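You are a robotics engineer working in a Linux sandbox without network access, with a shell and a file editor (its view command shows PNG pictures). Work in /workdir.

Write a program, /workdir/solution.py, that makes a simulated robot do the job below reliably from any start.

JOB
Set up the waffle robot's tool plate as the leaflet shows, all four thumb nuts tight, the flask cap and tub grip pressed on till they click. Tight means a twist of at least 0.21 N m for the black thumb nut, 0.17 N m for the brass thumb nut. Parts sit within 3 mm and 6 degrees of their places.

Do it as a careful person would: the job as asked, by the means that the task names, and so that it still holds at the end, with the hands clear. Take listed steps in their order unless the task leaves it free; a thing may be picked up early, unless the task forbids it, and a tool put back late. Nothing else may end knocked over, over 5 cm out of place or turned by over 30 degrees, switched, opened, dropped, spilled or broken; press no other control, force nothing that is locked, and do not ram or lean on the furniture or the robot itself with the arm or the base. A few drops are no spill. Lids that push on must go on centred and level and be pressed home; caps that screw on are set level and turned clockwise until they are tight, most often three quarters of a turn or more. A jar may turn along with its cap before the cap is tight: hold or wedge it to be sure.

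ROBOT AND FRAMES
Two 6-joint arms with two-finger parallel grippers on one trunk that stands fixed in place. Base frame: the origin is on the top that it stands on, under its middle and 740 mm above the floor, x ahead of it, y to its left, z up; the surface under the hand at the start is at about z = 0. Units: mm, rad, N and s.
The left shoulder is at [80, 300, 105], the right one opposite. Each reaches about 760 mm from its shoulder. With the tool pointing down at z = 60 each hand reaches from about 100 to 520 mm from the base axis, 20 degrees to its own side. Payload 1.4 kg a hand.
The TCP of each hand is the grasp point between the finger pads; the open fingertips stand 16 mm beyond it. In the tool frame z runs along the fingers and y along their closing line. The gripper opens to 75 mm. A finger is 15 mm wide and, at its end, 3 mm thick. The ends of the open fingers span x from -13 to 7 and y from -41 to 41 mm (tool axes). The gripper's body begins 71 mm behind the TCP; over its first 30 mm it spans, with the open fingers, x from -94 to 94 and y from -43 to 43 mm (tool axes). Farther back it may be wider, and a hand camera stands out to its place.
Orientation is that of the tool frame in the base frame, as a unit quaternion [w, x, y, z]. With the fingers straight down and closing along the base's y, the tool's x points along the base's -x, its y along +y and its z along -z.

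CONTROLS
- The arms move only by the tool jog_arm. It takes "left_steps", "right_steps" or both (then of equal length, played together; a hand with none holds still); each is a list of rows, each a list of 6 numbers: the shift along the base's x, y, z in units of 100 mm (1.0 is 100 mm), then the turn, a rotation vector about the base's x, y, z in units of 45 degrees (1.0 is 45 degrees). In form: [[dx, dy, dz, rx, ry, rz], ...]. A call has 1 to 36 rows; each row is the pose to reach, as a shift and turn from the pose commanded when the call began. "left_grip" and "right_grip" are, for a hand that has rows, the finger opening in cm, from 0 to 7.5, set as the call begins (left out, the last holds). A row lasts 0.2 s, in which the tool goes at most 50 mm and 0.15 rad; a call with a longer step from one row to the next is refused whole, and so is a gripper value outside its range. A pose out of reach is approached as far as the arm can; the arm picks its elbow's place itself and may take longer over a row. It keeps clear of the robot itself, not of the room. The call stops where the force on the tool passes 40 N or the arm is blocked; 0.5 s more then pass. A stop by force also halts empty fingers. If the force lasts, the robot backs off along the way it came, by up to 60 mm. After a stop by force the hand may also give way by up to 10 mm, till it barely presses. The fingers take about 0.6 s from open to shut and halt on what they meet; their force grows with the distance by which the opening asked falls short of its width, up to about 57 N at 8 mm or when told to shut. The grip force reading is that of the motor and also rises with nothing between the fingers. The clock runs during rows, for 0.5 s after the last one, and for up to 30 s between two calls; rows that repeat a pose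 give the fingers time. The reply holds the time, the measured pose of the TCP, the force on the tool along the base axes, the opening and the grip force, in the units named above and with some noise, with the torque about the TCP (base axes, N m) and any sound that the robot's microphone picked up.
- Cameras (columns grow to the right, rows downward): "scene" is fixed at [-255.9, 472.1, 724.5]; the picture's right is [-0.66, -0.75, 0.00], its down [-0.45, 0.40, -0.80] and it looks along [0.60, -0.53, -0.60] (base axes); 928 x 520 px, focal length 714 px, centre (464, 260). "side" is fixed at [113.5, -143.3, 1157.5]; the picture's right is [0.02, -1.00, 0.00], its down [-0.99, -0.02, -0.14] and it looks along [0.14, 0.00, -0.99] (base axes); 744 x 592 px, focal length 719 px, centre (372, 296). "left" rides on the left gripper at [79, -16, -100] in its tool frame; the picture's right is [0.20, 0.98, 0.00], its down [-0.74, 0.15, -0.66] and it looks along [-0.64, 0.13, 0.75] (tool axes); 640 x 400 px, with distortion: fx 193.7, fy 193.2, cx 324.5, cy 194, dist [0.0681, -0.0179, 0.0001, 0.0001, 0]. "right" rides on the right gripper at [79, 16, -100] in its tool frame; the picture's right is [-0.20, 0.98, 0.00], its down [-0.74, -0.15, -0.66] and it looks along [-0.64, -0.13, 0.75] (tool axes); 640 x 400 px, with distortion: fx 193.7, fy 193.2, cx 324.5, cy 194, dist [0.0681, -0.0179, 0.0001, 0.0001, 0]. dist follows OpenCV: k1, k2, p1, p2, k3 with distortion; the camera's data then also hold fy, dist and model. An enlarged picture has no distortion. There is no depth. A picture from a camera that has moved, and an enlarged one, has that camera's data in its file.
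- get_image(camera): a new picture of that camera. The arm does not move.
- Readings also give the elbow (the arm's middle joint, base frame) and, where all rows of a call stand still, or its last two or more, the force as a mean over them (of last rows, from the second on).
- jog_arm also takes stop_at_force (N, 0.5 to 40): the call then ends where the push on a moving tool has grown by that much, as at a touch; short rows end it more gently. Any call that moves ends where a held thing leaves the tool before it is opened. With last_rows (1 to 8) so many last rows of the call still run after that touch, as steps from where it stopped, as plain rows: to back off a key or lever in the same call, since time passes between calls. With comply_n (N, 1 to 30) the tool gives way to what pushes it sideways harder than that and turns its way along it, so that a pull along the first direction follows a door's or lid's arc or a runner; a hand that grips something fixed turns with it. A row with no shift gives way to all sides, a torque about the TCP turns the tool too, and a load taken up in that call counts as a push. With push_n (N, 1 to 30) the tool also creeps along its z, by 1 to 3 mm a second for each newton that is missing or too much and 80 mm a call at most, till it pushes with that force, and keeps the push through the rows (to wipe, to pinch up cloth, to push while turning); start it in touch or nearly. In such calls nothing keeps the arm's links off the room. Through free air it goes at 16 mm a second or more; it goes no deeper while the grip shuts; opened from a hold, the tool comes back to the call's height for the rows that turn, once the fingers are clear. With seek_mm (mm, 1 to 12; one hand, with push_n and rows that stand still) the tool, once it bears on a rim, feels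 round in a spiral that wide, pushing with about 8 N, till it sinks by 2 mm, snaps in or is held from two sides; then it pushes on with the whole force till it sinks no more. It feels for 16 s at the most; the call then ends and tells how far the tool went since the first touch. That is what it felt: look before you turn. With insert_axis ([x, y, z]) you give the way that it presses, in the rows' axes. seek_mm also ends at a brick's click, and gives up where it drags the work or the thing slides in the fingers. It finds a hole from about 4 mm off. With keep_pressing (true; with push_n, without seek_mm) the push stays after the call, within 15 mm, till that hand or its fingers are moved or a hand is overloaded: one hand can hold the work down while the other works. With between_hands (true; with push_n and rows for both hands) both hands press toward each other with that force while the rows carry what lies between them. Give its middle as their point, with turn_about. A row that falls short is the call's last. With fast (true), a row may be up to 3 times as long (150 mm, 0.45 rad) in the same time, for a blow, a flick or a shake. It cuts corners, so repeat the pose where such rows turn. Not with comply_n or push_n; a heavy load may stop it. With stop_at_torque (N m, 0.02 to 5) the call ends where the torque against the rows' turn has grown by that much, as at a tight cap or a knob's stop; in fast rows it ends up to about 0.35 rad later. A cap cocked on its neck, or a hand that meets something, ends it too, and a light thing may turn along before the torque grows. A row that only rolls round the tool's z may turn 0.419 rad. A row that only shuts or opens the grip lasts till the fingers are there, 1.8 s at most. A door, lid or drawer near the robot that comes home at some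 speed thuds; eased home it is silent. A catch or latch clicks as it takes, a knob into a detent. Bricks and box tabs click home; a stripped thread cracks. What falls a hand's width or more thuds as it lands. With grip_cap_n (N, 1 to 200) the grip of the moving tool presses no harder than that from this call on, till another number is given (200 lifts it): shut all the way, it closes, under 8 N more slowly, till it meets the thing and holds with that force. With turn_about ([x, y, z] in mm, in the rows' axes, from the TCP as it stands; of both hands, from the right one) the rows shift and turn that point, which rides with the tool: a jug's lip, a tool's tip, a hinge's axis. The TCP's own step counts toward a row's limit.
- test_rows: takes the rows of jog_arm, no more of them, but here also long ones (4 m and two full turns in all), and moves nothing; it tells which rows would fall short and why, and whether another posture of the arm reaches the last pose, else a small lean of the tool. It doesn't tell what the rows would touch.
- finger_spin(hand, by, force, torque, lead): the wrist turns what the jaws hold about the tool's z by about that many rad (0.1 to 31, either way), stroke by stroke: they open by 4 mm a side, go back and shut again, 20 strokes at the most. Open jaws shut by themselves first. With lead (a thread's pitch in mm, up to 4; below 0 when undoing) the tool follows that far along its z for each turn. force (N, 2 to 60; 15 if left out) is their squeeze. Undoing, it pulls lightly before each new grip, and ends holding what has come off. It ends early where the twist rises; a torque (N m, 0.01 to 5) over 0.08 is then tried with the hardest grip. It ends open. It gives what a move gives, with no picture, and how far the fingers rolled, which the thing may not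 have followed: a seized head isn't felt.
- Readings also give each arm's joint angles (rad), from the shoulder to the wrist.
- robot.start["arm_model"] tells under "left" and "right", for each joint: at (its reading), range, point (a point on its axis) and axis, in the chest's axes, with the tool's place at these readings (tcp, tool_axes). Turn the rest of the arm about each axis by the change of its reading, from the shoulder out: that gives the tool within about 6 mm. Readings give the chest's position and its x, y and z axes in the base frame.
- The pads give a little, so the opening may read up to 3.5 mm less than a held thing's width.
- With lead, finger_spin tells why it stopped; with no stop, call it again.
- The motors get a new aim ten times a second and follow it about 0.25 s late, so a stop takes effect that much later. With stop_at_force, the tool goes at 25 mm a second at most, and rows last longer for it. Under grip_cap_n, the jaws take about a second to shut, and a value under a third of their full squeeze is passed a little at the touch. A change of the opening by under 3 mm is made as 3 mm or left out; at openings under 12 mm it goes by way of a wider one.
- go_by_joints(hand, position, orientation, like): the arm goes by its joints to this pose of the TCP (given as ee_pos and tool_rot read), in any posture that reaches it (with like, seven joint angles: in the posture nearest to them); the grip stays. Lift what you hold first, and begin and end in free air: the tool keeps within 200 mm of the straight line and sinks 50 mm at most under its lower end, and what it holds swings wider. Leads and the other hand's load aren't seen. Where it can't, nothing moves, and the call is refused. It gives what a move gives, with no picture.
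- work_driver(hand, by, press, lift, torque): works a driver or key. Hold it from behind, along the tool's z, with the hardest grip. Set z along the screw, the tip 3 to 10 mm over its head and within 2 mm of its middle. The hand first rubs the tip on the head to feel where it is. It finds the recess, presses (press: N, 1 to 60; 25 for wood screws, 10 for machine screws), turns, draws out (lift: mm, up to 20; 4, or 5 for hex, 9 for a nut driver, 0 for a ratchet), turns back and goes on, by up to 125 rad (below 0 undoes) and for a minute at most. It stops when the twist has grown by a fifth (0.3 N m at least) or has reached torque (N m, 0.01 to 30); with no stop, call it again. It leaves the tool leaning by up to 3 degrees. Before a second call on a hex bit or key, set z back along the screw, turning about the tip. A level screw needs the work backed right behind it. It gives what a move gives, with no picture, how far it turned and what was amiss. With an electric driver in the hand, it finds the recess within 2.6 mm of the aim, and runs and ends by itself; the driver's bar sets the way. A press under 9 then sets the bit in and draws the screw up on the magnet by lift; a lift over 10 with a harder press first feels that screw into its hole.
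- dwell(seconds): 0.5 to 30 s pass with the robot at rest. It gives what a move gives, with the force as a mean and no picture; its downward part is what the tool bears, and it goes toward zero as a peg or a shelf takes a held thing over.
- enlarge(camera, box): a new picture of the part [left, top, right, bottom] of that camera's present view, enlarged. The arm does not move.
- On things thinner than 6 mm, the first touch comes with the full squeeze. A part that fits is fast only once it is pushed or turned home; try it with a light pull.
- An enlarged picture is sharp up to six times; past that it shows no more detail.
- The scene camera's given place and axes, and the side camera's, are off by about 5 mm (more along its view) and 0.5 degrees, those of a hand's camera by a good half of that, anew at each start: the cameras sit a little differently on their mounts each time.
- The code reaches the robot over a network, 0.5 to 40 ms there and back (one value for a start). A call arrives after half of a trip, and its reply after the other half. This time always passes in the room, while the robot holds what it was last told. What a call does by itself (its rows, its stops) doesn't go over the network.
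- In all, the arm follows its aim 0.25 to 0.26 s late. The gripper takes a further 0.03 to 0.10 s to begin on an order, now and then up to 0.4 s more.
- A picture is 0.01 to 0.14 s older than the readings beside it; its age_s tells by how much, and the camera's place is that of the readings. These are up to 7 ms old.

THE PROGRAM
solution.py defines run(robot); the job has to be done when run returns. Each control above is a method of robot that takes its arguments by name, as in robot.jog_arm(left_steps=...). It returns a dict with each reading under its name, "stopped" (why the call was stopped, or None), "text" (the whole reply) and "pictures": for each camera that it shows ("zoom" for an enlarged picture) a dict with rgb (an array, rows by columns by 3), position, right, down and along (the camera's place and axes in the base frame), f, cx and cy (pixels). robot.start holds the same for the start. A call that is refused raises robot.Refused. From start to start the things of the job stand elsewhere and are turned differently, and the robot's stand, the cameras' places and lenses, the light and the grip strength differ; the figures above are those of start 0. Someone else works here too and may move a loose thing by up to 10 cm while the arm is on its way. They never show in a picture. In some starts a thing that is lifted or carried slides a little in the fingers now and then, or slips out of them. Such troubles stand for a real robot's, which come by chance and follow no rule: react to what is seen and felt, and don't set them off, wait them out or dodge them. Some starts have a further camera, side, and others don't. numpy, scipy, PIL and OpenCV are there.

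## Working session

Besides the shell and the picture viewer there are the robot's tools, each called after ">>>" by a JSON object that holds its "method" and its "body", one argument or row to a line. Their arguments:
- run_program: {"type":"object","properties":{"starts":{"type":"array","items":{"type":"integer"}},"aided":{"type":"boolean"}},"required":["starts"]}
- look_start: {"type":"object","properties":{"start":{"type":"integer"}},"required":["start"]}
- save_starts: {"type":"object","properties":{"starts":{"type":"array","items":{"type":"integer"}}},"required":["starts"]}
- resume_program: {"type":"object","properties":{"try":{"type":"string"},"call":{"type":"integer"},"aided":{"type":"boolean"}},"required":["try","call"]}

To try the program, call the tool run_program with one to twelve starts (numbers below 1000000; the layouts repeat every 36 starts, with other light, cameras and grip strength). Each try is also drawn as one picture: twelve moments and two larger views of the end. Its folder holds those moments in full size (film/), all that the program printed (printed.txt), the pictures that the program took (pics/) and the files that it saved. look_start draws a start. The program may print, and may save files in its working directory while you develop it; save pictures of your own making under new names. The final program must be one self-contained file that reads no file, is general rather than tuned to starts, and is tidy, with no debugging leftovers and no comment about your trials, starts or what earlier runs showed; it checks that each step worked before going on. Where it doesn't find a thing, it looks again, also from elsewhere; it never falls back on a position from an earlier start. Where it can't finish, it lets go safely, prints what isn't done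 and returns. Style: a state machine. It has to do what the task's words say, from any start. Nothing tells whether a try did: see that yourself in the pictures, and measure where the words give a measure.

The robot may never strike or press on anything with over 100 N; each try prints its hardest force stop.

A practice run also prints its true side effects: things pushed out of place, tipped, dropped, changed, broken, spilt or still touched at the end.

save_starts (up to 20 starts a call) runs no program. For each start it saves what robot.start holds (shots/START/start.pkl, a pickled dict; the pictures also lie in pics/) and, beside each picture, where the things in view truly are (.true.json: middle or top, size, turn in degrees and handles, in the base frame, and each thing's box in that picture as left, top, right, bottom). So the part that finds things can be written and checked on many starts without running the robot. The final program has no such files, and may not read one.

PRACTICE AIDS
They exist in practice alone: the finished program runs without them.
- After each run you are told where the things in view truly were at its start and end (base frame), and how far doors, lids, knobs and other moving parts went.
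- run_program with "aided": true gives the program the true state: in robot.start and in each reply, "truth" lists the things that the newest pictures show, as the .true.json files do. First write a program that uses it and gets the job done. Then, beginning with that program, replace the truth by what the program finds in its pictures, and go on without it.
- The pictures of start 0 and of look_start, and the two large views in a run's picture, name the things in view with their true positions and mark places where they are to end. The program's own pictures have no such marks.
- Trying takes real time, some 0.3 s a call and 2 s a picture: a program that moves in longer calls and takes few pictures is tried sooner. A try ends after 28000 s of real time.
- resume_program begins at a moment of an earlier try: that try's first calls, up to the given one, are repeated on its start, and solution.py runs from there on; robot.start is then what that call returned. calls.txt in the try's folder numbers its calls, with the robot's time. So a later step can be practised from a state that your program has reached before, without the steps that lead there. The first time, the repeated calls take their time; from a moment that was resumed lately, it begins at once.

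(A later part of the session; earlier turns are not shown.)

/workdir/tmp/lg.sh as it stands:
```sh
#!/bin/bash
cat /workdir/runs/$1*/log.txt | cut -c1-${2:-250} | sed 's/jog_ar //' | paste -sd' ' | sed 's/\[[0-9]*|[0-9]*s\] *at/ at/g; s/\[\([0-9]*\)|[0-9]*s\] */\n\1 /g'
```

>>> {"method": "run_program", "body": {
  "starts": [189,149,184,183,185,187,190,191,193,194]
}}

```text
start 189: the program ran to its end; ended at 1262 s after 685 calls; force stops 0; side effects: fork skewer is still touched; picture: runs/063_start189/film.png
truly, at the start (base frame, mm): fork dock middle [228.0, 81.0, 6.0], turned -77.0 degrees; flask holder middle [403.0, 116.0, 18.0], turned -76.0 degrees; tub cradle middle [290.0, -370.0, 8.0], turned -81.0 degrees; fork body middle [368.0, 201.0, 23.0], turned 2.0 degrees; fork skewer middle [59.0, 180.0, 6.0], turned 106.0 degrees; fork skewer middle [403.0, 336.0, 6.0], turned -36.0 degrees; fork clamp middle [452.0, 213.0, 8.0], turned 178.0 degrees; small flask middle [436.0, -305.0, 46.0], turned -171.0 degrees; small batter tub middle [170.0, -504.0, 23.0], turned -54.0 degrees; corded pull block middle [488.0, -394.0, 16.0], turned 163.0 degrees; oil brush middle [359.0, -525.0, 36.0], turned 19.0 degrees; black thumb nut middle [434.0, -14.0, 8.0], turned -15.0 degrees; black thumb nut middle [159.0, -198.0, 8.0], turned 169.0 degrees; black thumb nut middle [464.0, -223.0, 8.0], turned -155.0 degrees; brass thumb nut middle [449.0, -478.0, 8.0], turned -119.0 degrees; flask cap middle [449.0, -96.0, 9.0], turned 4.0 degrees
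truly, at the end (base frame, mm): fork dock middle [276.0, -25.0, 18.0], turned -90.0 degrees; flask holder middle [279.0, -115.0, 30.0], turned -90.0 degrees; tub cradle middle [315.0, -200.0, 20.0], turned -90.0 degrees; fork body middle [304.0, -26.0, 38.0], turned 90.0 degrees; fork skewer middle [47.0, 211.0, 61.0], turned 68.0 degrees; fork skewer middle [349.0, -7.0, 37.0], turned -90.0 degrees; fork clamp middle [452.0, 213.0, 8.0], turned 178.0 degrees; small flask middle [436.0, -305.0, 46.0], turned -171.0 degrees; small batter tub middle [170.0, -504.0, 23.0], turned -54.0 degrees; corded pull block middle [488.0, -394.0, 16.0], turned 163.0 degrees; oil brush middle [359.0, -525.0, 36.0], turned 19.0 degrees; black thumb nut middle [237.0, -115.0, 30.0], turned -86.0 degrees; black thumb nut middle [237.0, -200.0, 30.0], turned -170.0 degrees; black thumb nut middle [237.0, -25.0, 30.0], turned 31.0 degrees; brass thumb nut middle [449.0, -478.0, 8.0], turned -119.0 degrees; flask cap middle [449.0, -96.0, 9.0], turned 4.0 degrees
Not done: right skewer, fork clamp, brass nut, batter tub, flask, tub grip, flask cap, oil brush, pull block.
real 1887 cpu 367 MB 312

start 149: the program ran to its end; ended at 1102 s after 756 calls; force stops 0; side effects: none; picture: runs/063_start149/film.png
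truly, at the start (base frame, mm): fork dock middle [268.0, 108.0, 6.0], turned 99.0 degrees; flask holder middle [420.0, 73.0, 18.0], turned -60.0 degrees; tub cradle middle [207.0, -397.0, 8.0], turned -89.0 degrees; fork body middle [242.0, 208.0, 23.0], turned -24.0 degrees; fork skewer middle [517.0, 196.0, 6.0], turned -74.0 degrees; fork skewer middle [219.0, 302.0, 6.0], turned 54.0 degrees; fork clamp middle [453.0, 309.0, 8.0], turned 15.0 degrees; small flask middle [592.0, -467.0, 46.0], turned -80.0 degrees; small batter tub middle [197.0, -511.0, 23.0], turned -101.0 degrees; corded pull block middle [389.0, -394.0, 16.0], turned 131.0 degrees; oil brush middle [473.0, -555.0, 36.0], turned -79.0 degrees; black thumb nut middle [483.0, -177.0, 8.0], turned -155.0 degrees; black thumb nut middle [192.0, -55.0, 8.0], turned 79.0 degrees; black thumb nut middle [516.0, -56.0, 8.0], turned -64.0 degrees; brass thumb nut middle [466.0, -291.0, 8.0], turned -12.0 degrees; flask cap middle [138.0, -138.0, 9.0], turned 47.0 degrees
truly, at the end (base frame, mm): fork dock middle [277.0, -25.0, 18.0], turned -90.0 degrees; flask holder middle [278.0, -115.0, 30.0], turned -90.0 degrees; tub cradle middle [314.0, -200.0, 20.0], turned -90.0 degrees; fork body middle [304.0, -25.0, 38.0], turned 91.0 degrees; fork skewer middle [348.0, -6.0, 32.0], turned -90.0 degrees; fork skewer middle [348.0, -44.0, 32.0], turned -90.0 degrees; fork clamp middle [304.0, -25.0, 43.0], turned -92.0 degrees; small flask middle [306.0, -114.0, 62.0], turned 10.0 degrees; small batter tub middle [342.0, -200.0, 39.0], turned -90.0 degrees; corded pull block middle [260.0, -280.0, 28.0], turned -90.0 degrees; oil brush middle [360.0, -280.0, 52.0], turned -168.0 degrees; black thumb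 nut middle [237.0, -115.0, 30.0], turned -137.0 degrees; black thumb nut middle [237.0, -200.0, 30.0], turned -83.0 degrees; black thumb nut middle [237.0, -25.0, 30.0], turned -45.0 degrees; brass thumb nut middle [304.0, -25.0, 59.0], turned -12.0 degrees; flask cap middle [306.0, -114.0, 105.0], turned -89.0 degrees
The plate is set up.
real 1535 cpu 103 MB 374

start 184: the program ran to its end; ended at 1224 s after 939 calls; force stops 0; side effects: none; picture: runs/063_start184/film.png
truly, at the start (base frame, mm): fork dock middle [141.0, -98.0, 6.0], turned -60.0 degrees; flask holder middle [311.0, 176.0, 18.0], turned -105.0 degrees; tub cradle middle [323.0, -575.0, 8.0], turned 154.0 degrees; fork body middle [107.0, 85.0, 23.0], turned -145.0 degrees; fork skewer middle [557.0, 66.0, 6.0], turned -46.0 degrees; fork skewer middle [460.0, 213.0, 6.0], turned -75.0 degrees; fork clamp middle [291.0, 71.0, 8.0], turned -97.0 degrees; small flask middle [387.0, -720.0, 46.0], turned -158.0 degrees; small batter tub middle [174.0, -575.0, 23.0], turned 28.0 degrees; corded pull block middle [614.0, -548.0, 16.0], turned 67.0 degrees; oil brush middle [455.0, -313.0, 36.0], turned 162.0 degrees; black thumb nut middle [451.0, 41.0, 8.0], turned 82.0 degrees; black thumb nut middle [443.0, -402.0, 8.0], turned -68.0 degrees; black thumb nut middle [513.0, -441.0, 8.0], turned -133.0 degrees; brass thumb nut middle [536.0, -200.0, 8.0], turned 86.0 degrees; flask cap middle [454.0, -136.0, 9.0], turned 67.0 degrees
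truly, at the end (base frame, mm): fork dock middle [276.0, -125.0, 18.0], turned -90.0 degrees; flask holder middle [278.0, -215.0, 30.0], turned -90.0 degrees; tub cradle middle [315.0, -300.0, 20.0], turned -90.0 degrees; fork body middle [304.0, -125.0, 38.0], turned 91.0 degrees; fork skewer middle [348.0, -106.0, 32.0], turned -90.0 degrees; fork skewer middle [348.0, -144.0, 32.0], turned -90.0 degrees; fork clamp middle [304.0, -125.0, 43.0], turned -91.0 degrees; small flask middle [305.0, -215.0, 62.0], turned -113.0 degrees; small batter tub middle [342.0, -300.0, 39.0], turned -90.0 degrees; corded pull block middle [260.0, -380.0, 28.0], turned 90.0 degrees; oil brush middle [360.0, -380.0, 52.0], turned 147.0 degrees; black thumb nut middle [237.0, -215.0, 30.0], turned 51.0 degrees; black thumb nut middle [237.0, -300.0, 30.0], turned -4.0 degrees; black thumb nut middle [237.0, -125.0, 30.0], turned 83.0 degrees; brass thumb nut middle [304.0, -125.0, 59.0], turned -84.0 degrees; flask cap middle [305.0, -215.0, 105.0], turned 82.0 degrees
The plate is set up.
real 1696 cpu 117 MB 375

start 183: the program ran to its end; ended at 1325 s after 992 calls; force stops 0; side effects: none; picture: runs/063_start183/film.png
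truly, at the start (base frame, mm): fork dock middle [220.0, 61.0, 6.0], turned -52.0 degrees; flask holder middle [401.0, 70.0, 18.0], turned 50.0 degrees; tub cradle middle [294.0, -371.0, 8.0], turned -101.0 degrees; fork body middle [236.0, 192.0, 23.0], turned -65.0 degrees; fork skewer middle [491.0, 171.0, 6.0], turned -84.0 degrees; fork skewer middle [228.0, 362.0, 6.0], turned -14.0 degrees; fork clamp middle [377.0, 239.0, 8.0], turned 94.0 degrees; small flask middle [444.0, -579.0, 46.0], turned -15.0 degrees; small batter tub middle [234.0, -464.0, 23.0], turned -88.0 degrees; corded pull block middle [404.0, -483.0, 16.0], turned 0.0 degrees; oil brush middle [239.0, -568.0, 36.0], turned 76.0 degrees; black thumb nut middle [538.0, -17.0, 8.0], turned 177.0 degrees; black thumb nut middle [497.0, -224.0, 8.0], turned 151.0 degrees; black thumb nut middle [431.0, -82.0, 8.0], turned -126.0 degrees; brass thumb nut middle [543.0, -85.0, 8.0], turned 127.0 degrees; flask cap middle [434.0, -144.0, 9.0], turned -103.0 degrees
truly, at the end (base frame, mm): fork dock middle [276.0, -25.0, 18.0], turned -91.0 degrees; flask holder middle [279.0, -115.0, 30.0], turned -90.0 degrees; tub cradle middle [315.0, -200.0, 20.0], turned -90.0 degrees; fork body middle [304.0, -25.0, 38.0], turned -89.0 degrees; fork skewer middle [348.0, -6.0, 32.0], turned -90.0 degrees; fork skewer middle [348.0, -45.0, 32.0], turned -90.0 degrees; fork clamp middle [303.0, -25.0, 43.0], turned 88.0 degrees; small flask middle [308.0, -115.0, 62.0], turned -75.0 degrees; small batter tub middle [342.0, -199.0, 39.0], turned -90.0 degrees; corded pull block middle [260.0, -280.0, 28.0], turned 90.0 degrees; oil brush middle [359.0, -280.0, 52.0], turned 76.0 degrees; black thumb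 nut middle [237.0, -25.0, 30.0], turned 169.0 degrees; black thumb nut middle [237.0, -115.0, 30.0], turned 141.0 degrees; black thumb nut middle [237.0, -200.0, 30.0], turned -72.0 degrees; brass thumb nut middle [304.0, -25.0, 59.0], turned 110.0 degrees; flask cap middle [308.0, -115.0, 105.0], turned 63.0 degrees
The plate is set up.
real 1812 cpu 188 MB 372

start 185: the program ran to its end; ended at 1143 s after 778 calls; force stops 0; side effects: none; picture: runs/063_start185/film.png
truly, at the start (base frame, mm): fork dock middle [268.0, 108.0, 6.0], turned 99.0 degrees; flask holder middle [420.0, 73.0, 18.0], turned -60.0 degrees; tub cradle middle [207.0, -397.0, 8.0], turned -89.0 degrees; fork body middle [242.0, 208.0, 23.0], turned -24.0 degrees; fork skewer middle [517.0, 196.0, 6.0], turned -74.0 degrees; fork skewer middle [219.0, 302.0, 6.0], turned 54.0 degrees; fork clamp middle [453.0, 309.0, 8.0], turned 15.0 degrees; small flask middle [592.0, -467.0, 46.0], turned -80.0 degrees; small batter tub middle [197.0, -511.0, 23.0], turned -101.0 degrees; corded pull block middle [389.0, -394.0, 16.0], turned 131.0 degrees; oil brush middle [473.0, -555.0, 36.0], turned -79.0 degrees; black thumb nut middle [483.0, -177.0, 8.0], turned -155.0 degrees; black thumb nut middle [192.0, -55.0, 8.0], turned 79.0 degrees; black thumb nut middle [516.0, -56.0, 8.0], turned -64.0 degrees; brass thumb nut middle [466.0, -291.0, 8.0], turned -12.0 degrees; flask cap middle [138.0, -138.0, 9.0], turned 47.0 degrees
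truly, at the end (base frame, mm): fork dock middle [277.0, -25.0, 18.0], turned -90.0 degrees; flask holder middle [279.0, -115.0, 30.0], turned -90.0 degrees; tub cradle middle [314.0, -200.0, 20.0], turned -90.0 degrees; fork body middle [304.0, -26.0, 38.0], turned 91.0 degrees; fork skewer middle [348.0, -7.0, 32.0], turned -91.0 degrees; fork skewer middle [348.0, -45.0, 32.0], turned -91.0 degrees; fork clamp middle [304.0, -26.0, 43.0], turned -93.0 degrees; small flask middle [307.0, -115.0, 62.0], turned 10.0 degrees; small batter tub middle [341.0, -199.0, 39.0], turned -90.0 degrees; corded pull block middle [260.0, -280.0, 28.0], turned -90.0 degrees; oil brush middle [360.0, -280.0, 52.0], turned -169.0 degrees; black thumb nut middle [237.0, -115.0, 30.0], turned 44.0 degrees; black thumb nut middle [237.0, -200.0, 30.0], turned -63.0 degrees; black thumb nut middle [237.0, -25.0, 30.0], turned -45.0 degrees; brass thumb nut middle [304.0, -26.0, 59.0], turned -19.0 degrees; flask cap middle [307.0, -115.0, 105.0], turned 137.0 degrees
The plate is set up.
real 1578 cpu 126 MB 374

start 187: the program ran to its end; ended at 1363 s after 1033 calls; force stops 0; side effects: none; picture: runs/063_start187/film.png
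truly, at the start (base frame, mm): fork dock middle [186.0, 542.0, 6.0], turned 148.0 degrees; flask holder middle [309.0, 509.0, 18.0], turned -179.0 degrees; tub cradle middle [185.0, 43.0, 8.0], turned -102.0 degrees; fork body middle [80.0, 533.0, 23.0], turned 72.0 degrees; fork skewer middle [420.0, 622.0, 6.0], turned -9.0 degrees; fork skewer middle [288.0, 753.0, 6.0], turned -55.0 degrees; fork clamp middle [510.0, 616.0, 8.0], turned 94.0 degrees; small flask middle [437.0, 251.0, 46.0], turned -51.0 degrees; small batter tub middle [255.0, -138.0, 23.0], turned 154.0 degrees; corded pull block middle [453.0, -175.0, 16.0], turned -8.0 degrees; oil brush middle [496.0, 31.0, 36.0], turned -128.0 degrees; black thumb nut middle [503.0, 399.0, 8.0], turned -24.0 degrees; black thumb nut middle [152.0, 237.0, 8.0], turned -97.0 degrees; black thumb nut middle [461.0, 89.0, 8.0], turned 16.0 degrees; brass thumb nut middle [396.0, 19.0, 8.0], turned -134.0 degrees; flask cap middle [475.0, 157.0, 9.0], turned -34.0 degrees
truly, at the end (base frame, mm): fork dock middle [276.0, 375.0, 18.0], turned -90.0 degrees; flask holder middle [278.0, 285.0, 30.0], turned -90.0 degrees; tub cradle middle [315.0, 200.0, 20.0], turned -90.0 degrees; fork body middle [304.0, 375.0, 38.0], turned 91.0 degrees; fork skewer middle [348.0, 394.0, 32.0], turned -90.0 degrees; fork skewer middle [348.0, 356.0, 32.0], turned -90.0 degrees; fork clamp middle [304.0, 375.0, 43.0], turned 89.0 degrees; small flask middle [306.0, 286.0, 62.0], turned -6.0 degrees; small batter tub middle [342.0, 201.0, 39.0], turned -90.0 degrees; corded pull block middle [260.0, 120.0, 28.0], turned 91.0 degrees; oil brush middle [359.0, 120.0, 52.0], turned -143.0 degrees; black thumb nut middle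 [237.0, 285.0, 30.0], turned -170.0 degrees; black thumb nut middle [237.0, 200.0, 30.0], turned 152.0 degrees; black thumb nut middle [237.0, 375.0, 30.0], turned 139.0 degrees; brass thumb nut middle [304.0, 375.0, 59.0], turned 75.0 degrees; flask cap middle [306.0, 286.0, 105.0], turned 176.0 degrees
The plate is set up.
real 1880 cpu 174 MB 511

start 190: the program ran to its end; ended at 1146 s after 864 calls; force stops 0; side effects: none; picture: runs/063_start190/film.png
truly, at the start (base frame, mm): fork dock middle [279.0, 61.0, 6.0], turned -90.0 degrees; flask holder middle [329.0, 182.0, 18.0], turned 9.0 degrees; tub cradle middle [347.0, -408.0, 8.0], turned -93.0 degrees; fork body middle [111.0, 157.0, 23.0], turned 75.0 degrees; fork skewer middle [413.0, 118.0, 6.0], turned -2.0 degrees; fork skewer middle [183.0, 157.0, 6.0], turned -171.0 degrees; fork clamp middle [346.0, 321.0, 8.0], turned 116.0 degrees; small flask middle [481.0, -575.0, 46.0], turned 167.0 degrees; small batter tub middle [300.0, -630.0, 23.0], turned -35.0 degrees; corded pull block middle [506.0, -364.0, 16.0], turned -67.0 degrees; oil brush middle [447.0, -84.0, 36.0], turned -106.0 degrees; black thumb nut middle [448.0, -20.0, 8.0], turned -18.0 degrees; black thumb nut middle [132.0, -1.0, 8.0], turned 134.0 degrees; black thumb nut middle [486.0, 86.0, 8.0], turned 74.0 degrees; brass thumb nut middle [148.0, -65.0, 8.0], turned -108.0 degrees; flask cap middle [476.0, -282.0, 9.0], turned -128.0 degrees
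truly, at the end (base frame, mm): fork dock middle [276.0, -25.0, 18.0], turned -89.0 degrees; flask holder middle [279.0, -115.0, 30.0], turned -90.0 degrees; tub cradle middle [315.0, -200.0, 20.0], turned -90.0 degrees; fork body middle [304.0, -25.0, 38.0], turned 92.0 degrees; fork skewer middle [347.0, -5.0, 32.0], turned -90.0 degrees; fork skewer middle [348.0, -43.0, 32.0], turned -89.0 degrees; fork clamp middle [303.0, -25.0, 43.0], turned 89.0 degrees; small flask middle [307.0, -115.0, 62.0], turned -132.0 degrees; small batter tub middle [342.0, -200.0, 39.0], turned -90.0 degrees; corded pull block middle [260.0, -280.0, 28.0], turned 90.0 degrees; oil brush middle [360.0, -281.0, 52.0], turned -120.0 degrees; black thumb nut middle [237.0, -115.0, 30.0], turned -53.0 degrees; black thumb nut middle [237.0, -200.0, 30.0], turned 94.0 degrees; black thumb nut middle [237.0, -25.0, 30.0], turned 16.0 degrees; brass thumb nut middle [304.0, -25.0, 59.0], turned -129.0 degrees; flask cap middle [307.0, -115.0, 105.0], turned 129.0 degrees
The plate is set up.
real 1592 cpu 104 MB 404

start 191: the program ran to its end; ended at 1221 s after 963 calls; force stops 0; side effects: none; picture: runs/063_start191/film.png
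truly, at the start (base frame, mm): fork dock middle [263.0, 68.0, 6.0], turned -90.0 degrees; flask holder middle [407.0, 94.0, 18.0], turned -101.0 degrees; tub cradle middle [304.0, -377.0, 8.0], turned -103.0 degrees; fork body middle [163.0, 167.0, 23.0], turned 50.0 degrees; fork skewer middle [506.0, 176.0, 6.0], turned -92.0 degrees; fork skewer middle [331.0, 189.0, 6.0], turned 93.0 degrees; fork clamp middle [173.0, -42.0, 8.0], turned -128.0 degrees; small flask middle [306.0, -473.0, 46.0], turned -94.0 degrees; small batter tub middle [225.0, -515.0, 23.0], turned -169.0 degrees; corded pull block middle [559.0, -480.0, 16.0], turned -143.0 degrees; oil brush middle [452.0, -493.0, 36.0], turned -80.0 degrees; black thumb nut middle [169.0, -184.0, 8.0], turned -75.0 degrees; black thumb nut middle [432.0, -133.0, 8.0], turned 80.0 degrees; black thumb nut middle [513.0, 14.0, 8.0], turned -45.0 degrees; brass thumb nut middle [473.0, -319.0, 8.0], turned 159.0 degrees; flask cap middle [444.0, -245.0, 9.0], turned 34.0 degrees
truly, at the end (base frame, mm): fork dock middle [276.0, -25.0, 18.0], turned -90.0 degrees; flask holder middle [279.0, -115.0, 30.0], turned -90.0 degrees; tub cradle middle [315.0, -200.0, 20.0], turned -90.0 degrees; fork body middle [304.0, -25.0, 38.0], turned 91.0 degrees; fork skewer middle [348.0, -44.0, 32.0], turned -90.0 degrees; fork skewer middle [348.0, -7.0, 32.0], turned -90.0 degrees; fork clamp middle [304.0, -25.0, 43.0], turned 89.0 degrees; small flask middle [307.0, -114.0, 62.0], turned -18.0 degrees; small batter tub middle [342.0, -199.0, 39.0], turned -90.0 degrees; corded pull block middle [260.0, -280.0, 28.0], turned -90.0 degrees; oil brush middle [360.0, -281.0, 52.0], turned -50.0 degrees; black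 thumb nut middle [237.0, -200.0, 30.0], turned -92.0 degrees; black thumb nut middle [237.0, -115.0, 30.0], turned 30.0 degrees; black thumb nut middle [237.0, -25.0, 30.0], turned -128.0 degrees; brass thumb nut middle [304.0, -25.0, 59.0], turned 152.0 degrees; flask cap middle [307.0, -114.0, 105.0], turned -115.0 degrees
The plate is set up.
real 1711 cpu 147 MB 369

start 193: the program ran to its end; ended at 1129 s after 821 calls; force stops 0; side effects: none; picture: runs/063_start193/film.png
truly, at the start (base frame, mm): fork dock middle [278.0, 405.0, 6.0], turned -169.0 degrees; flask holder middle [408.0, 368.0, 18.0], turned -83.0 degrees; tub cradle middle [161.0, -65.0, 8.0], turned -98.0 degrees; fork body middle [335.0, 613.0, 23.0], turned -113.0 degrees; fork skewer middle [452.0, 505.0, 6.0], turned -126.0 degrees; fork skewer middle [315.0, 539.0, 6.0], turned -85.0 degrees; fork clamp middle [142.0, 505.0, 8.0], turned 128.0 degrees; small flask middle [274.0, -308.0, 46.0], turned -77.0 degrees; small batter tub middle [200.0, -205.0, 23.0], turned -56.0 degrees; corded pull block middle [510.0, -251.0, 16.0], turned 2.0 degrees; oil brush middle [313.0, -69.0, 36.0], turned 108.0 degrees; black thumb nut middle [159.0, 271.0, 8.0], turned -43.0 degrees; black thumb nut middle [437.0, 66.0, 8.0], turned -151.0 degrees; black thumb nut middle [445.0, 203.0, 8.0], turned -113.0 degrees; brass thumb nut middle [434.0, 126.0, 8.0], turned -107.0 degrees; flask cap middle [436.0, -25.0, 9.0], turned -11.0 degrees
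truly, at the end (base frame, mm): fork dock middle [276.0, 275.0, 18.0], turned -90.0 degrees; flask holder middle [278.0, 185.0, 30.0], turned -90.0 degrees; tub cradle middle [314.0, 100.0, 20.0], turned -90.0 degrees; fork body middle [304.0, 274.0, 38.0], turned 91.0 degrees; fork skewer middle [347.0, 255.0, 32.0], turned -91.0 degrees; fork skewer middle [348.0, 293.0, 32.0], turned -91.0 degrees; fork clamp middle [303.0, 274.0, 43.0], turned -93.0 degrees; small flask middle [307.0, 184.0, 62.0], turned -16.0 degrees; small batter tub middle [341.0, 99.0, 39.0], turned -90.0 degrees; corded pull block middle [260.0, 20.0, 28.0], turned -90.0 degrees; oil brush middle [360.0, 20.0, 52.0], turned 124.0 degrees; black thumb nut middle [237.0, 100.0, 30.0], turned -130.0 degrees; black thumb nut middle [237.0, 275.0, 30.0], turned 139.0 degrees; black thumb nut middle [237.0, 185.0, 30.0], turned 103.0 degrees; brass thumb nut middle [304.0, 274.0, 59.0], turned 92.0 degrees; flask cap middle [307.0, 184.0, 105.0], turned -26.0 degrees
The plate is set up.
real 1574 cpu 103 MB 367

start 194: the program ran to its end; ended at 1168 s after 860 calls; force stops 0; side effects: none; picture: runs/063_start194/film.png
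truly, at the start (base frame, mm): fork dock middle [277.0, 218.0, 6.0], turned -70.0 degrees; flask holder middle [428.0, 209.0, 18.0], turned -76.0 degrees; tub cradle middle [262.0, -278.0, 8.0], turned -92.0 degrees; fork body middle [213.0, 338.0, 23.0], turned 24.0 degrees; fork skewer middle [490.0, -46.0, 6.0], turned -147.0 degrees; fork skewer middle [566.0, 287.0, 6.0], turned -116.0 degrees; fork clamp middle [136.0, 140.0, 8.0], turned 26.0 degrees; small flask middle [437.0, -170.0, 46.0], turned -60.0 degrees; small batter tub middle [357.0, -500.0, 23.0], turned 104.0 degrees; corded pull block middle [416.0, -340.0, 16.0], turned -141.0 degrees; oil brush middle [577.0, -340.0, 36.0], turned 80.0 degrees; black thumb nut middle [441.0, 132.0, 8.0], turned -178.0 degrees; black thumb nut middle [198.0, 69.0, 8.0], turned -176.0 degrees; black thumb nut middle [443.0, 77.0, 8.0], turned 84.0 degrees; brass thumb nut middle [192.0, -126.0, 8.0], turned 84.0 degrees; flask cap middle [89.0, -92.0, 9.0], turned 40.0 degrees
truly, at the end (base frame, mm): fork dock middle [276.0, 75.0, 18.0], turned -90.0 degrees; flask holder middle [279.0, -15.0, 30.0], turned -90.0 degrees; tub cradle middle [314.0, -100.0, 20.0], turned -90.0 degrees; fork body middle [304.0, 75.0, 38.0], turned 91.0 degrees; fork skewer middle [348.0, 93.0, 32.0], turned -90.0 degrees; fork skewer middle [348.0, 55.0, 32.0], turned -90.0 degrees; fork clamp middle [303.0, 75.0, 43.0], turned 88.0 degrees; small flask middle [307.0, -15.0, 62.0], turned -15.0 degrees; small batter tub middle [341.0, -100.0, 39.0], turned -90.0 degrees; corded pull block middle [260.0, -180.0, 28.0], turned -90.0 degrees; oil brush middle [360.0, -179.0, 52.0], turned 96.0 degrees; black thumb nut middle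 [237.0, 75.0, 30.0], turned -70.0 degrees; black thumb nut middle [237.0, -100.0, 30.0], turned 129.0 degrees; black thumb nut middle [237.0, -15.0, 30.0], turned -122.0 degrees; brass thumb nut middle [304.0, 75.0, 59.0], turned -86.0 degrees; flask cap middle [307.0, -15.0, 105.0], turned -155.0 degrees
The plate is set up.
real 1577 cpu 98 MB 366
```

```bash
cd /workdir && cp -r src tmp/src_063 && cat tmp/sm.sh && sh tmp/sm.sh 063_start189 150 | sed -n '1,200p' | tail -n +25 | head -90
```

```text
#!/bin/bash
# short summary of a run
/workdir/tmp/lg.sh $1 ${2:-150} | grep -E "^[0-9]+ (APPROACH|SEARCH|SHOVE|CLEAR|LOSE|BACK|PUT|!!|hunt|SURVEY|AUDIT|FINISH|ABANDON|Traceback)" | sed 's/APPROACH //; s/ skew 0//; s/+14 / /; s/ tilt 0//; s/ -> final//; s/ [0-9]* poses//' | cut -c1-${2:-100}
474 skewer left w12 at [375 300 0] 
499 SURVEY  
507 hunt skewer -> [552.7 -268.6 12.1][-5 17 -2] 0.72 28 False 20s 
517 SEARCH  
525 hunt skewer -> [77.1 205.9 14.0][-22 9 62] 0.70 23 False 3s 
531 hunt skewer -> None 4s 
539 hunt skewer -> None 5s 
546 hunt skewer -> None 5s 
550 hunt skewer -> None 10s 
555 hunt skewer -> None 9s 
560 hunt skewer -> None 13s 
560 SURVEY  
568 hunt skewer -> [554.3 -273.2 9.2][-7 18 -3] 0.72 29 False 22s 
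578 SEARCH  
586 hunt skewer -> [85.9 199.6 22.3][-16 17 65] 0.77 24 False 2s 
592 hunt skewer -> None 4s 
600 hunt skewer -> None 5s 
607 hunt skewer -> None 5s 
611 hunt skewer -> None 8s 
616 hunt skewer -> None 9s 
621 hunt skewer -> None 11s 
621 SURVEY  
629 hunt skewer -> [554.6 -271.9 8.9][25 12 171] 0.67 23 False 19s 
639 SEARCH  
647 hunt skewer -> [78.6 205.0 16.0][-18 10 63] 0.68 22 False 2s 
653 hunt skewer -> None 4s 
661 hunt skewer -> None 5s 
668 hunt skewer -> None 5s 
672 hunt skewer -> None 8s 
677 hunt skewer -> [22.7 360.2 15.3][29 18 -176] 0.64 9 False 9s 
684 hunt skewer -> None 10s 
684 FINISH cradle [0.2 0.2 -0.2] 0.1 holder [0.3 0.1 -0.2] 0.2 dock [0.1 -0.3 -0.4] 0.3 nut [0.1 -0.1 0.1] 0.5 nut [-0.0 -0.0 0.1] 0.4 nut [-0 
```

View /workdir/runs/063_start189/film.png

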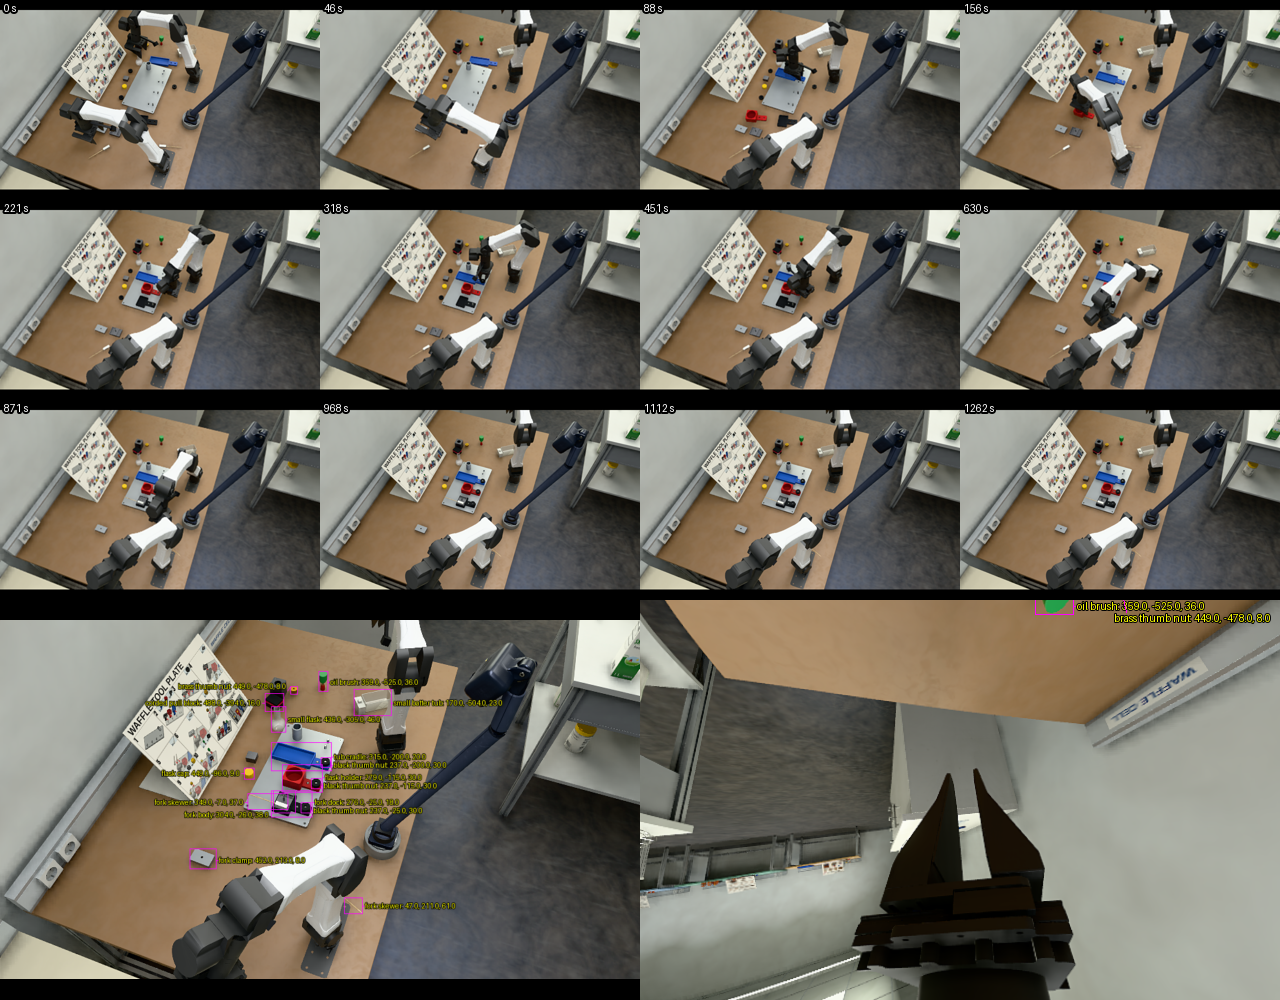

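```bash
cd /workdir && sh tmp/sm.sh 063_start189 150 | head -26; grep -n "skewer" runs/063_start189/log.txt | grep -E "APPROACH|CHOOSE|RELEASE|INSERT|CHECK" | cut -c1-160
```

```text
0 SURVEY  
66 cradle right w30 at [317 -367 -0] 
97 holder left w30 tilt 9 at [428 123 -0] 
102 SEARCH  
109 hunt holder -> [398.1 74.9 -0.4][0 0 -93] 0.97 203 False 6s 
117 hunt holder -> [398.1 74.9 -0.4][0 0 -93] 0.98 427 True 15s 
120 holder left w30 tilt 10 at [398 75 -0] 
145 dock left w30 at [254 87 -0] 
172 nut right w28 tilt -10 at [159 -199 -0] 
239 nut right w28 tilt 9 at [433 -14 -0] 
304 nut right w28 at [464 -222 -0] 
372 body left w60 at [367 202 0] 
398 skewer right w12+48 tilt -30 skew -40,0 at [99 191 -0] -> [264 110 0] 
413 !! Blocked 
413 BACK_OFF  
414 PUT_BACK  
429 SEARCH  
436 hunt skewer -> [99.1 198.9 13.8][-15 3 64] 0.94 33 False 2s 
442 hunt skewer -> None 4s 
450 hunt skewer -> None 5s 
453 hunt skewer -> None 6s 
459 hunt skewer -> None 7s 
465 hunt skewer -> None 12s 
470 hunt skewer -> None 14s 
474 skewer left w12 at [375 300 0] 
499 SURVEY  
645:[395|1012s] CHOOSE left skewer try 0 missing []
648:[398|1020s] APPROACH skewer right w12+48 tilt -30 skew -40,0 at [99 191 -0] -> [264 110 0]
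744:[470|1265s] CHOOSE left skewer try 1 missing ['skewer']
748:[474|1278s] APPROACH skewer left w12+14 tilt 0 skew 0 at [375 300 0] -> final
798:[499|1306s] CHOOSE left skewer try 2 missing ['skewer']
800:[499|1306s] CHOOSE right skewer try 0 missing ['skewer']
807:[517|1357s] CHOOSE right skewer try 0 missing []
845:[560|1488s] CHOOSE right skewer try 1 missing ['skewer']
852:[578|1549s] CHOOSE right skewer try 1 missing []
890:[621|1689s] CHOOSE right skewer try 2 missing ['skewer']
897:[639|1747s] CHOOSE right skewer try 2 missing []
938:[684|1878s] CHOOSE right skewer try 3 missing ['skewer']
```

```bash
cd /workdir && sed -n 645,700p runs/063_start189/log.txt | grep -v test_rows | cut -c1-230; sed -n 770,800p runs/063_start189/log.txt | grep -v test_rows | cut -c1-230
```

```text
[395|1012s] CHOOSE left skewer try 0 missing []
[396|1019s]     jog_ar l 26 [-110.1 560.5 231.4]  -> [196.5 540.2 304.4] F [1 3 5] M [-0.03 -0.02 -0.02] gap 64.4 0.0   t622
[396|1019s]       at [-1.0 2.0 0.5]
[398|1020s] APPROACH skewer right w12+48 tilt -30 skew -40,0 at [99 191 -0] -> [264 110 0]
[399|1027s]     jog_ar r 35 [-82.6 730.0 -184.8]  -> [116.5 192.2 122.0] F [-2 -4 -1] M [0.03 -0.01 0.04] gap 39.6 0.1   t630
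[399|1027s]       at [1.0 -0.1 0.5]
[400|1029s]     jog_ar r 1 [0.0 0.0 0.0] {'right_grip': 6.09} -> [116.6 192.2 122.3] F [0 1 0] M [0.00 0.01 -0.02] gap 60.8 0.1   t631
[401|1031s]   view 102 right skewer 0.88
[402|1032s]     jog_ar r 5 [-2.4 2.4 -67.2]  -> [113.3 194.6 55.4] F [2 2 0] M [0.01 0.02 0.06] gap 60.8 0.1   t633
[402|1032s]       at [-0.7 0.2 -0.2]
[403|1034s]   view 103 right skewer 0.96
[404|1035s]     jog_ar r 2 [-1.0 0.2 -19.8]  -> [113.1 194.9 35.0] F [1 0 2] M [-0.07 0.07 -0.01] gap 60.8 0.0   t634
[404|1035s]       at [0.7 -0.1 -0.6]
[405|1036s]   view 104 right skewer 0.96
[405|1036s] GRASP 
[406|1038s]     jog_ar r 1 [-0.4 0.3 -5.3]  -> [112.8 195.2 28.7] F [2 4 1] M [-0.02 0.05 -0.03] gap 60.8 0.1   t634
[406|1038s]       at [0.3 0.1 -0.8]
[407|1038s]     jog_ar r 1 [-0.3 0.4 -1.5]  -> [113.0 194.9 25.2] F [2 4 1] M [-0.05 -0.02 0.03] gap 60.8 0.1   t635
[407|1038s]       at [0.5 -0.3 -0.4]
[408|1040s]     jog_ar r 1 [0.0 0.0 0.0] {'grip_cap_n': 200.0, 'right_grip': 0.0} -> [112.5 189.8 26.2] F [0 -6 1] M [0.02 0.11 0.22] gap 12.4 54.0   t636
[409|1041s]     jog_ar r 2 [0.1 -5.9 9.6]  -> [111.7 180.9 31.5] F [-2 -8 -2] M [-0.01 -0.09 0.21] gap 11.2 54.3   t637
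[409|1041s]       at [-0.9 -8.6 -2.7]
[410|1043s]   view 105 right skewer 0.96
[410|1043s]       held err [-168.5 71.5 5.2][-18.1 13.7 177.5] slide [3.4 -2.4 2.0][7.0 -12.7 -6.7]
[410|1043s] CARRY 
[411|1050s]     jog_ar r 22 [51.5 -94.9 137.0]  -> [163.2 93.7 172.3] F [2 8 3] M [-0.04 0.03 -0.04] gap 10.8 53.6   t643
[412|1058s]     jog_ar r 22 [75.0 29.1 -138.8]  -> [239.3 123.8 43.8] F [0 0 1] M [0.02 -0.05 -0.02] gap 10.8 54.1  right hand out of reach, approached as far as the arm can: row 22 (row 22: the arm would meet the other arm; short
[413|1060s]     jog_ar r 22 [-76.3 -28.7 129.2]  -> [239.3 123.7 43.7] F [-0 0 1] M [-0.04 -0.03 -0.02] gap 10.8 54.0  right hand out of reach, approached as far as the arm can: row 1 (row 1: the arm would meet the other arm; shor
[413|1060s]       at [127.6 -57.0 12.5]
[413|1060s]       at [-1.1 -0.3 6.8]
[413|1060s] !! Blocked
[413|1060s] BACK_OFF 
[414|1062s]     jog_ar r 4 [-1.3 -0.2 30.6]  -> [237.2 123.4 69.0] F [1 -2 -3] M [-0.01 0.04 0.01] gap 10.8 53.9   t650
[414|1062s]       at [-2.7 0.6 -4.7]
[414|1062s] PUT_BACK 
[415|1071s]     jog_ar r 28 [-89.9 -11.4 282.4]  -> [147.8 111.5 352.4] F [-1 -1 -4] M [0.03 -0.10 0.04] gap 10.8 53.8   t656
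[416|1082s]     jog_ar r 27 [-33.2 78.6 -220.7]  -> [114.9 190.8 135.5] F [1 1 2] M [0.00 0.05 0.08] gap 10.8 53.7   t662
[416|1082s]       at [-0.4 4.0 0.6]
[417|1083s]     jog_ar r 1 [0.4 -3.9 -1.7]  -> [115.0 186.4 131.2] F [-2 -5 -1] M [0.03 0.03 -0.05] gap 10.8 54.3   t663
[417|1083s]       at [0.0 -1.1 -2.0]
[418|1084s]     jog_ar r 1 [-0.2 1.0 -6.5]  -> [115.2 186.7 124.9] F [3 6 1] M [-0.04 0.01 -0.02] gap 10.8 54.1   t663
[418|1084s]       at [0.3 -1.1 -0.9]
[419|1086s]     jog_ar r 1 [-0.3 -0.2 -8.7]  -> [114.3 186.9 118.8] F [0 -1 1] M [0.04 0.04 0.00] gap 10.8 54.0   t664
[419|1086s]       at [-0.4 -0.6 0.3]
[420|1087s]     jog_ar r 1 [-0.1 0.2 -6.0]  -> [113.6 187.8 112.1] F [2 2 2] M [0.01 0.03 0.07] gap 10.8 53.6   t665
[420|1087s]       at [-1.0 0.1 1.0]
[421|1089s]     jog_ar r 1 [0.3 0.3 -7.4]  -> [112.9 187.6 104.5] F [4 7 2] M [0.00 0.07 0.05] gap 10.8 54.3   t665
[421|1089s]       at [-1.6 -0.3 0.8]
[422|1090s]     jog_ar r 1 [0.0 0.3 -7.4]  -> [111.1 188.6 101.3] F [0 -1 2] M [0.01 0.18 0.02] gap 10.8 54.5   t666
[422|1090s]       at [-3.3 0.5 5.0]
[423|1091s]     jog_ar r 1 [0.1 0.3 -7.4]  -> [108.7 189.1 96.7] F [3 4 4] M [0.06 0.23 0.05] gap 10.8 53.4   t667
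[423|1091s]       at [-5.6 0.8 7.8]
[424|1093s]     jog_ar r 2 [-0.1 0.3 -7.4]  -> [108.5 188.7 88.6] F [3 5 5] M [0.03 0.30 0.06] gap 10.8 54.8   t668
[424|1093s]       at [-5.7 0.2 7.1]
[425|1094s]     jog_ar r 2 [-0.3 0.3 -8.1]  -> [108.2 188.3 81.9] F [5 5 6] M [0.04 0.30 0.04] gap 10.8 54.1   t669
[425|1094s]       at [-5.9 -0.4 7.8]
[487|1292s]     jog_ar l 23 [-72.7 -303.3 37.9]  -> [303.5 -3.4 69.6] F [1 -1 2] M [0.04 0.00 -0.03] gap 10.8 54.1   t806
[487|1292s]       at [-3.0 -0.1 0.8]
[488|1292s]   view 118 left body 0.95 dock 0.95 holder 1.00 cap 0.92 clamp 0.93 plate 1.00 skewer 0.84
[488|1292s]       held err [-2.2 -0.6 19.1][0.2 -0.2 -0.4] slide [-0.3 0.0 -0.5][-0.0 -0.5 -0.1]
[488|1292s] ALIGN 
[489|1293s]     jog_ar l 2 [2.9 0.9 -11.4]  -> [307.3 -1.8 58.5] F [-0 -1 2] M [0.07 0.02 -0.01] gap 10.8 54.4   t807
[489|1293s]       at [1.4 1.2 0.1]
[490|1294s]   view 119 left body 0.94 dock 0.96 cap 0.89 holder 1.00 plate 0.98 skewer 0.85
[490|1294s]       held err [1.0 0.7 7.9][0.1 0.0 0.2] slide [-0.3 0.0 -0.5][0.0 -0.6 -0.1]
[491|1295s]     jog_ar l 1 [-0.8 -0.9 1.5]  -> [307.2 -2.7 59.0] F [-4 3 -2] M [0.00 -0.02 0.00] gap 10.8 53.6   t808
[491|1295s]       at [0.8 -0.1 0.5]
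[492|1296s]   view 120 left body 0.95 dock 0.96 cap 0.90 holder 1.00 plate 1.00 skewer 0.85
[492|1296s]       held err [1.4 0.3 8.3][0.1 -0.1 0.2] slide [-0.4 0.0 -0.4][0.1 -0.6 -0.1]
[493|1297s]     jog_ar l 1 [-0.8 -0.1 -0.0]  -> [306.4 -3.0 59.1] F [2 -1 1] M [0.00 0.01 0.00] gap 10.8 53.9   t809
[493|1297s]       at [0.5 -0.1 0.4]
[494|1298s]   view 121 left body 0.95 dock 0.95 cap 0.90 holder 1.00 plate 1.00 skewer 0.84
[494|1298s]       held err [1.3 0.4 8.2][0.1 -0.1 0.1] slide [-0.4 0.0 -0.4][0.1 -0.6 -0.1]
[494|1298s] INSERT [1.3 0.4 8.2][0.1 -0.1 0.1]
[495|1302s]     jog_ar l 20 [-3.2 0.3 -9.9]  -> [305.9 -3.4 52.0] F [-4 3 7] M [0.03 -0.33 -0.03] gap 10.8 53.5   t814
[495|1302s]       at [3.1 0.0 2.5]
[496|1303s]     jog_ar l 2 [2.5 -0.0 -0.5]  -> [306.5 -3.0 52.1] F [2 -1 11] M [0.03 -0.29 0.04] gap 10.8 54.3   t815
[496|1303s]       at [1.2 0.4 3.1]
[496|1303s] RELEASE [1.3 0.3 1.2][-0.4 -0.4 0.3]
[497|1304s]     jog_ar l 1 [0.0 0.0 0.0] {'left_grip': 1.7} -> [307.3 -2.5 53.7] F [-0 1 0] M [0.00 0.01 0.01] gap 16.8 0.1   t817
[498|1305s]     jog_ar l 4 [2.3 1.2 34.2]  -> [307.8 -1.7 79.7] F [-0 -0 -3] M [-0.01 0.01 0.04] gap 16.8 0.0   t818
[498|1305s]       at [0.3 0.5 -2.0]
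[499|1306s]   view 122 left body 0.96 dock 0.96 cap 0.93 plate 0.98 holder 1.00 skewer 0.99
[499|1306s] CHECK [0.4 -0.4 2.3] 2.5
[499|1306s] CHOOSE left skewer try 2 missing ['skewer']
[499|1306s] CHECK [0.4 -0.4 2.3] 2.5
[499|1306s] CHOOSE right skewer try 0 missing ['skewer']
```

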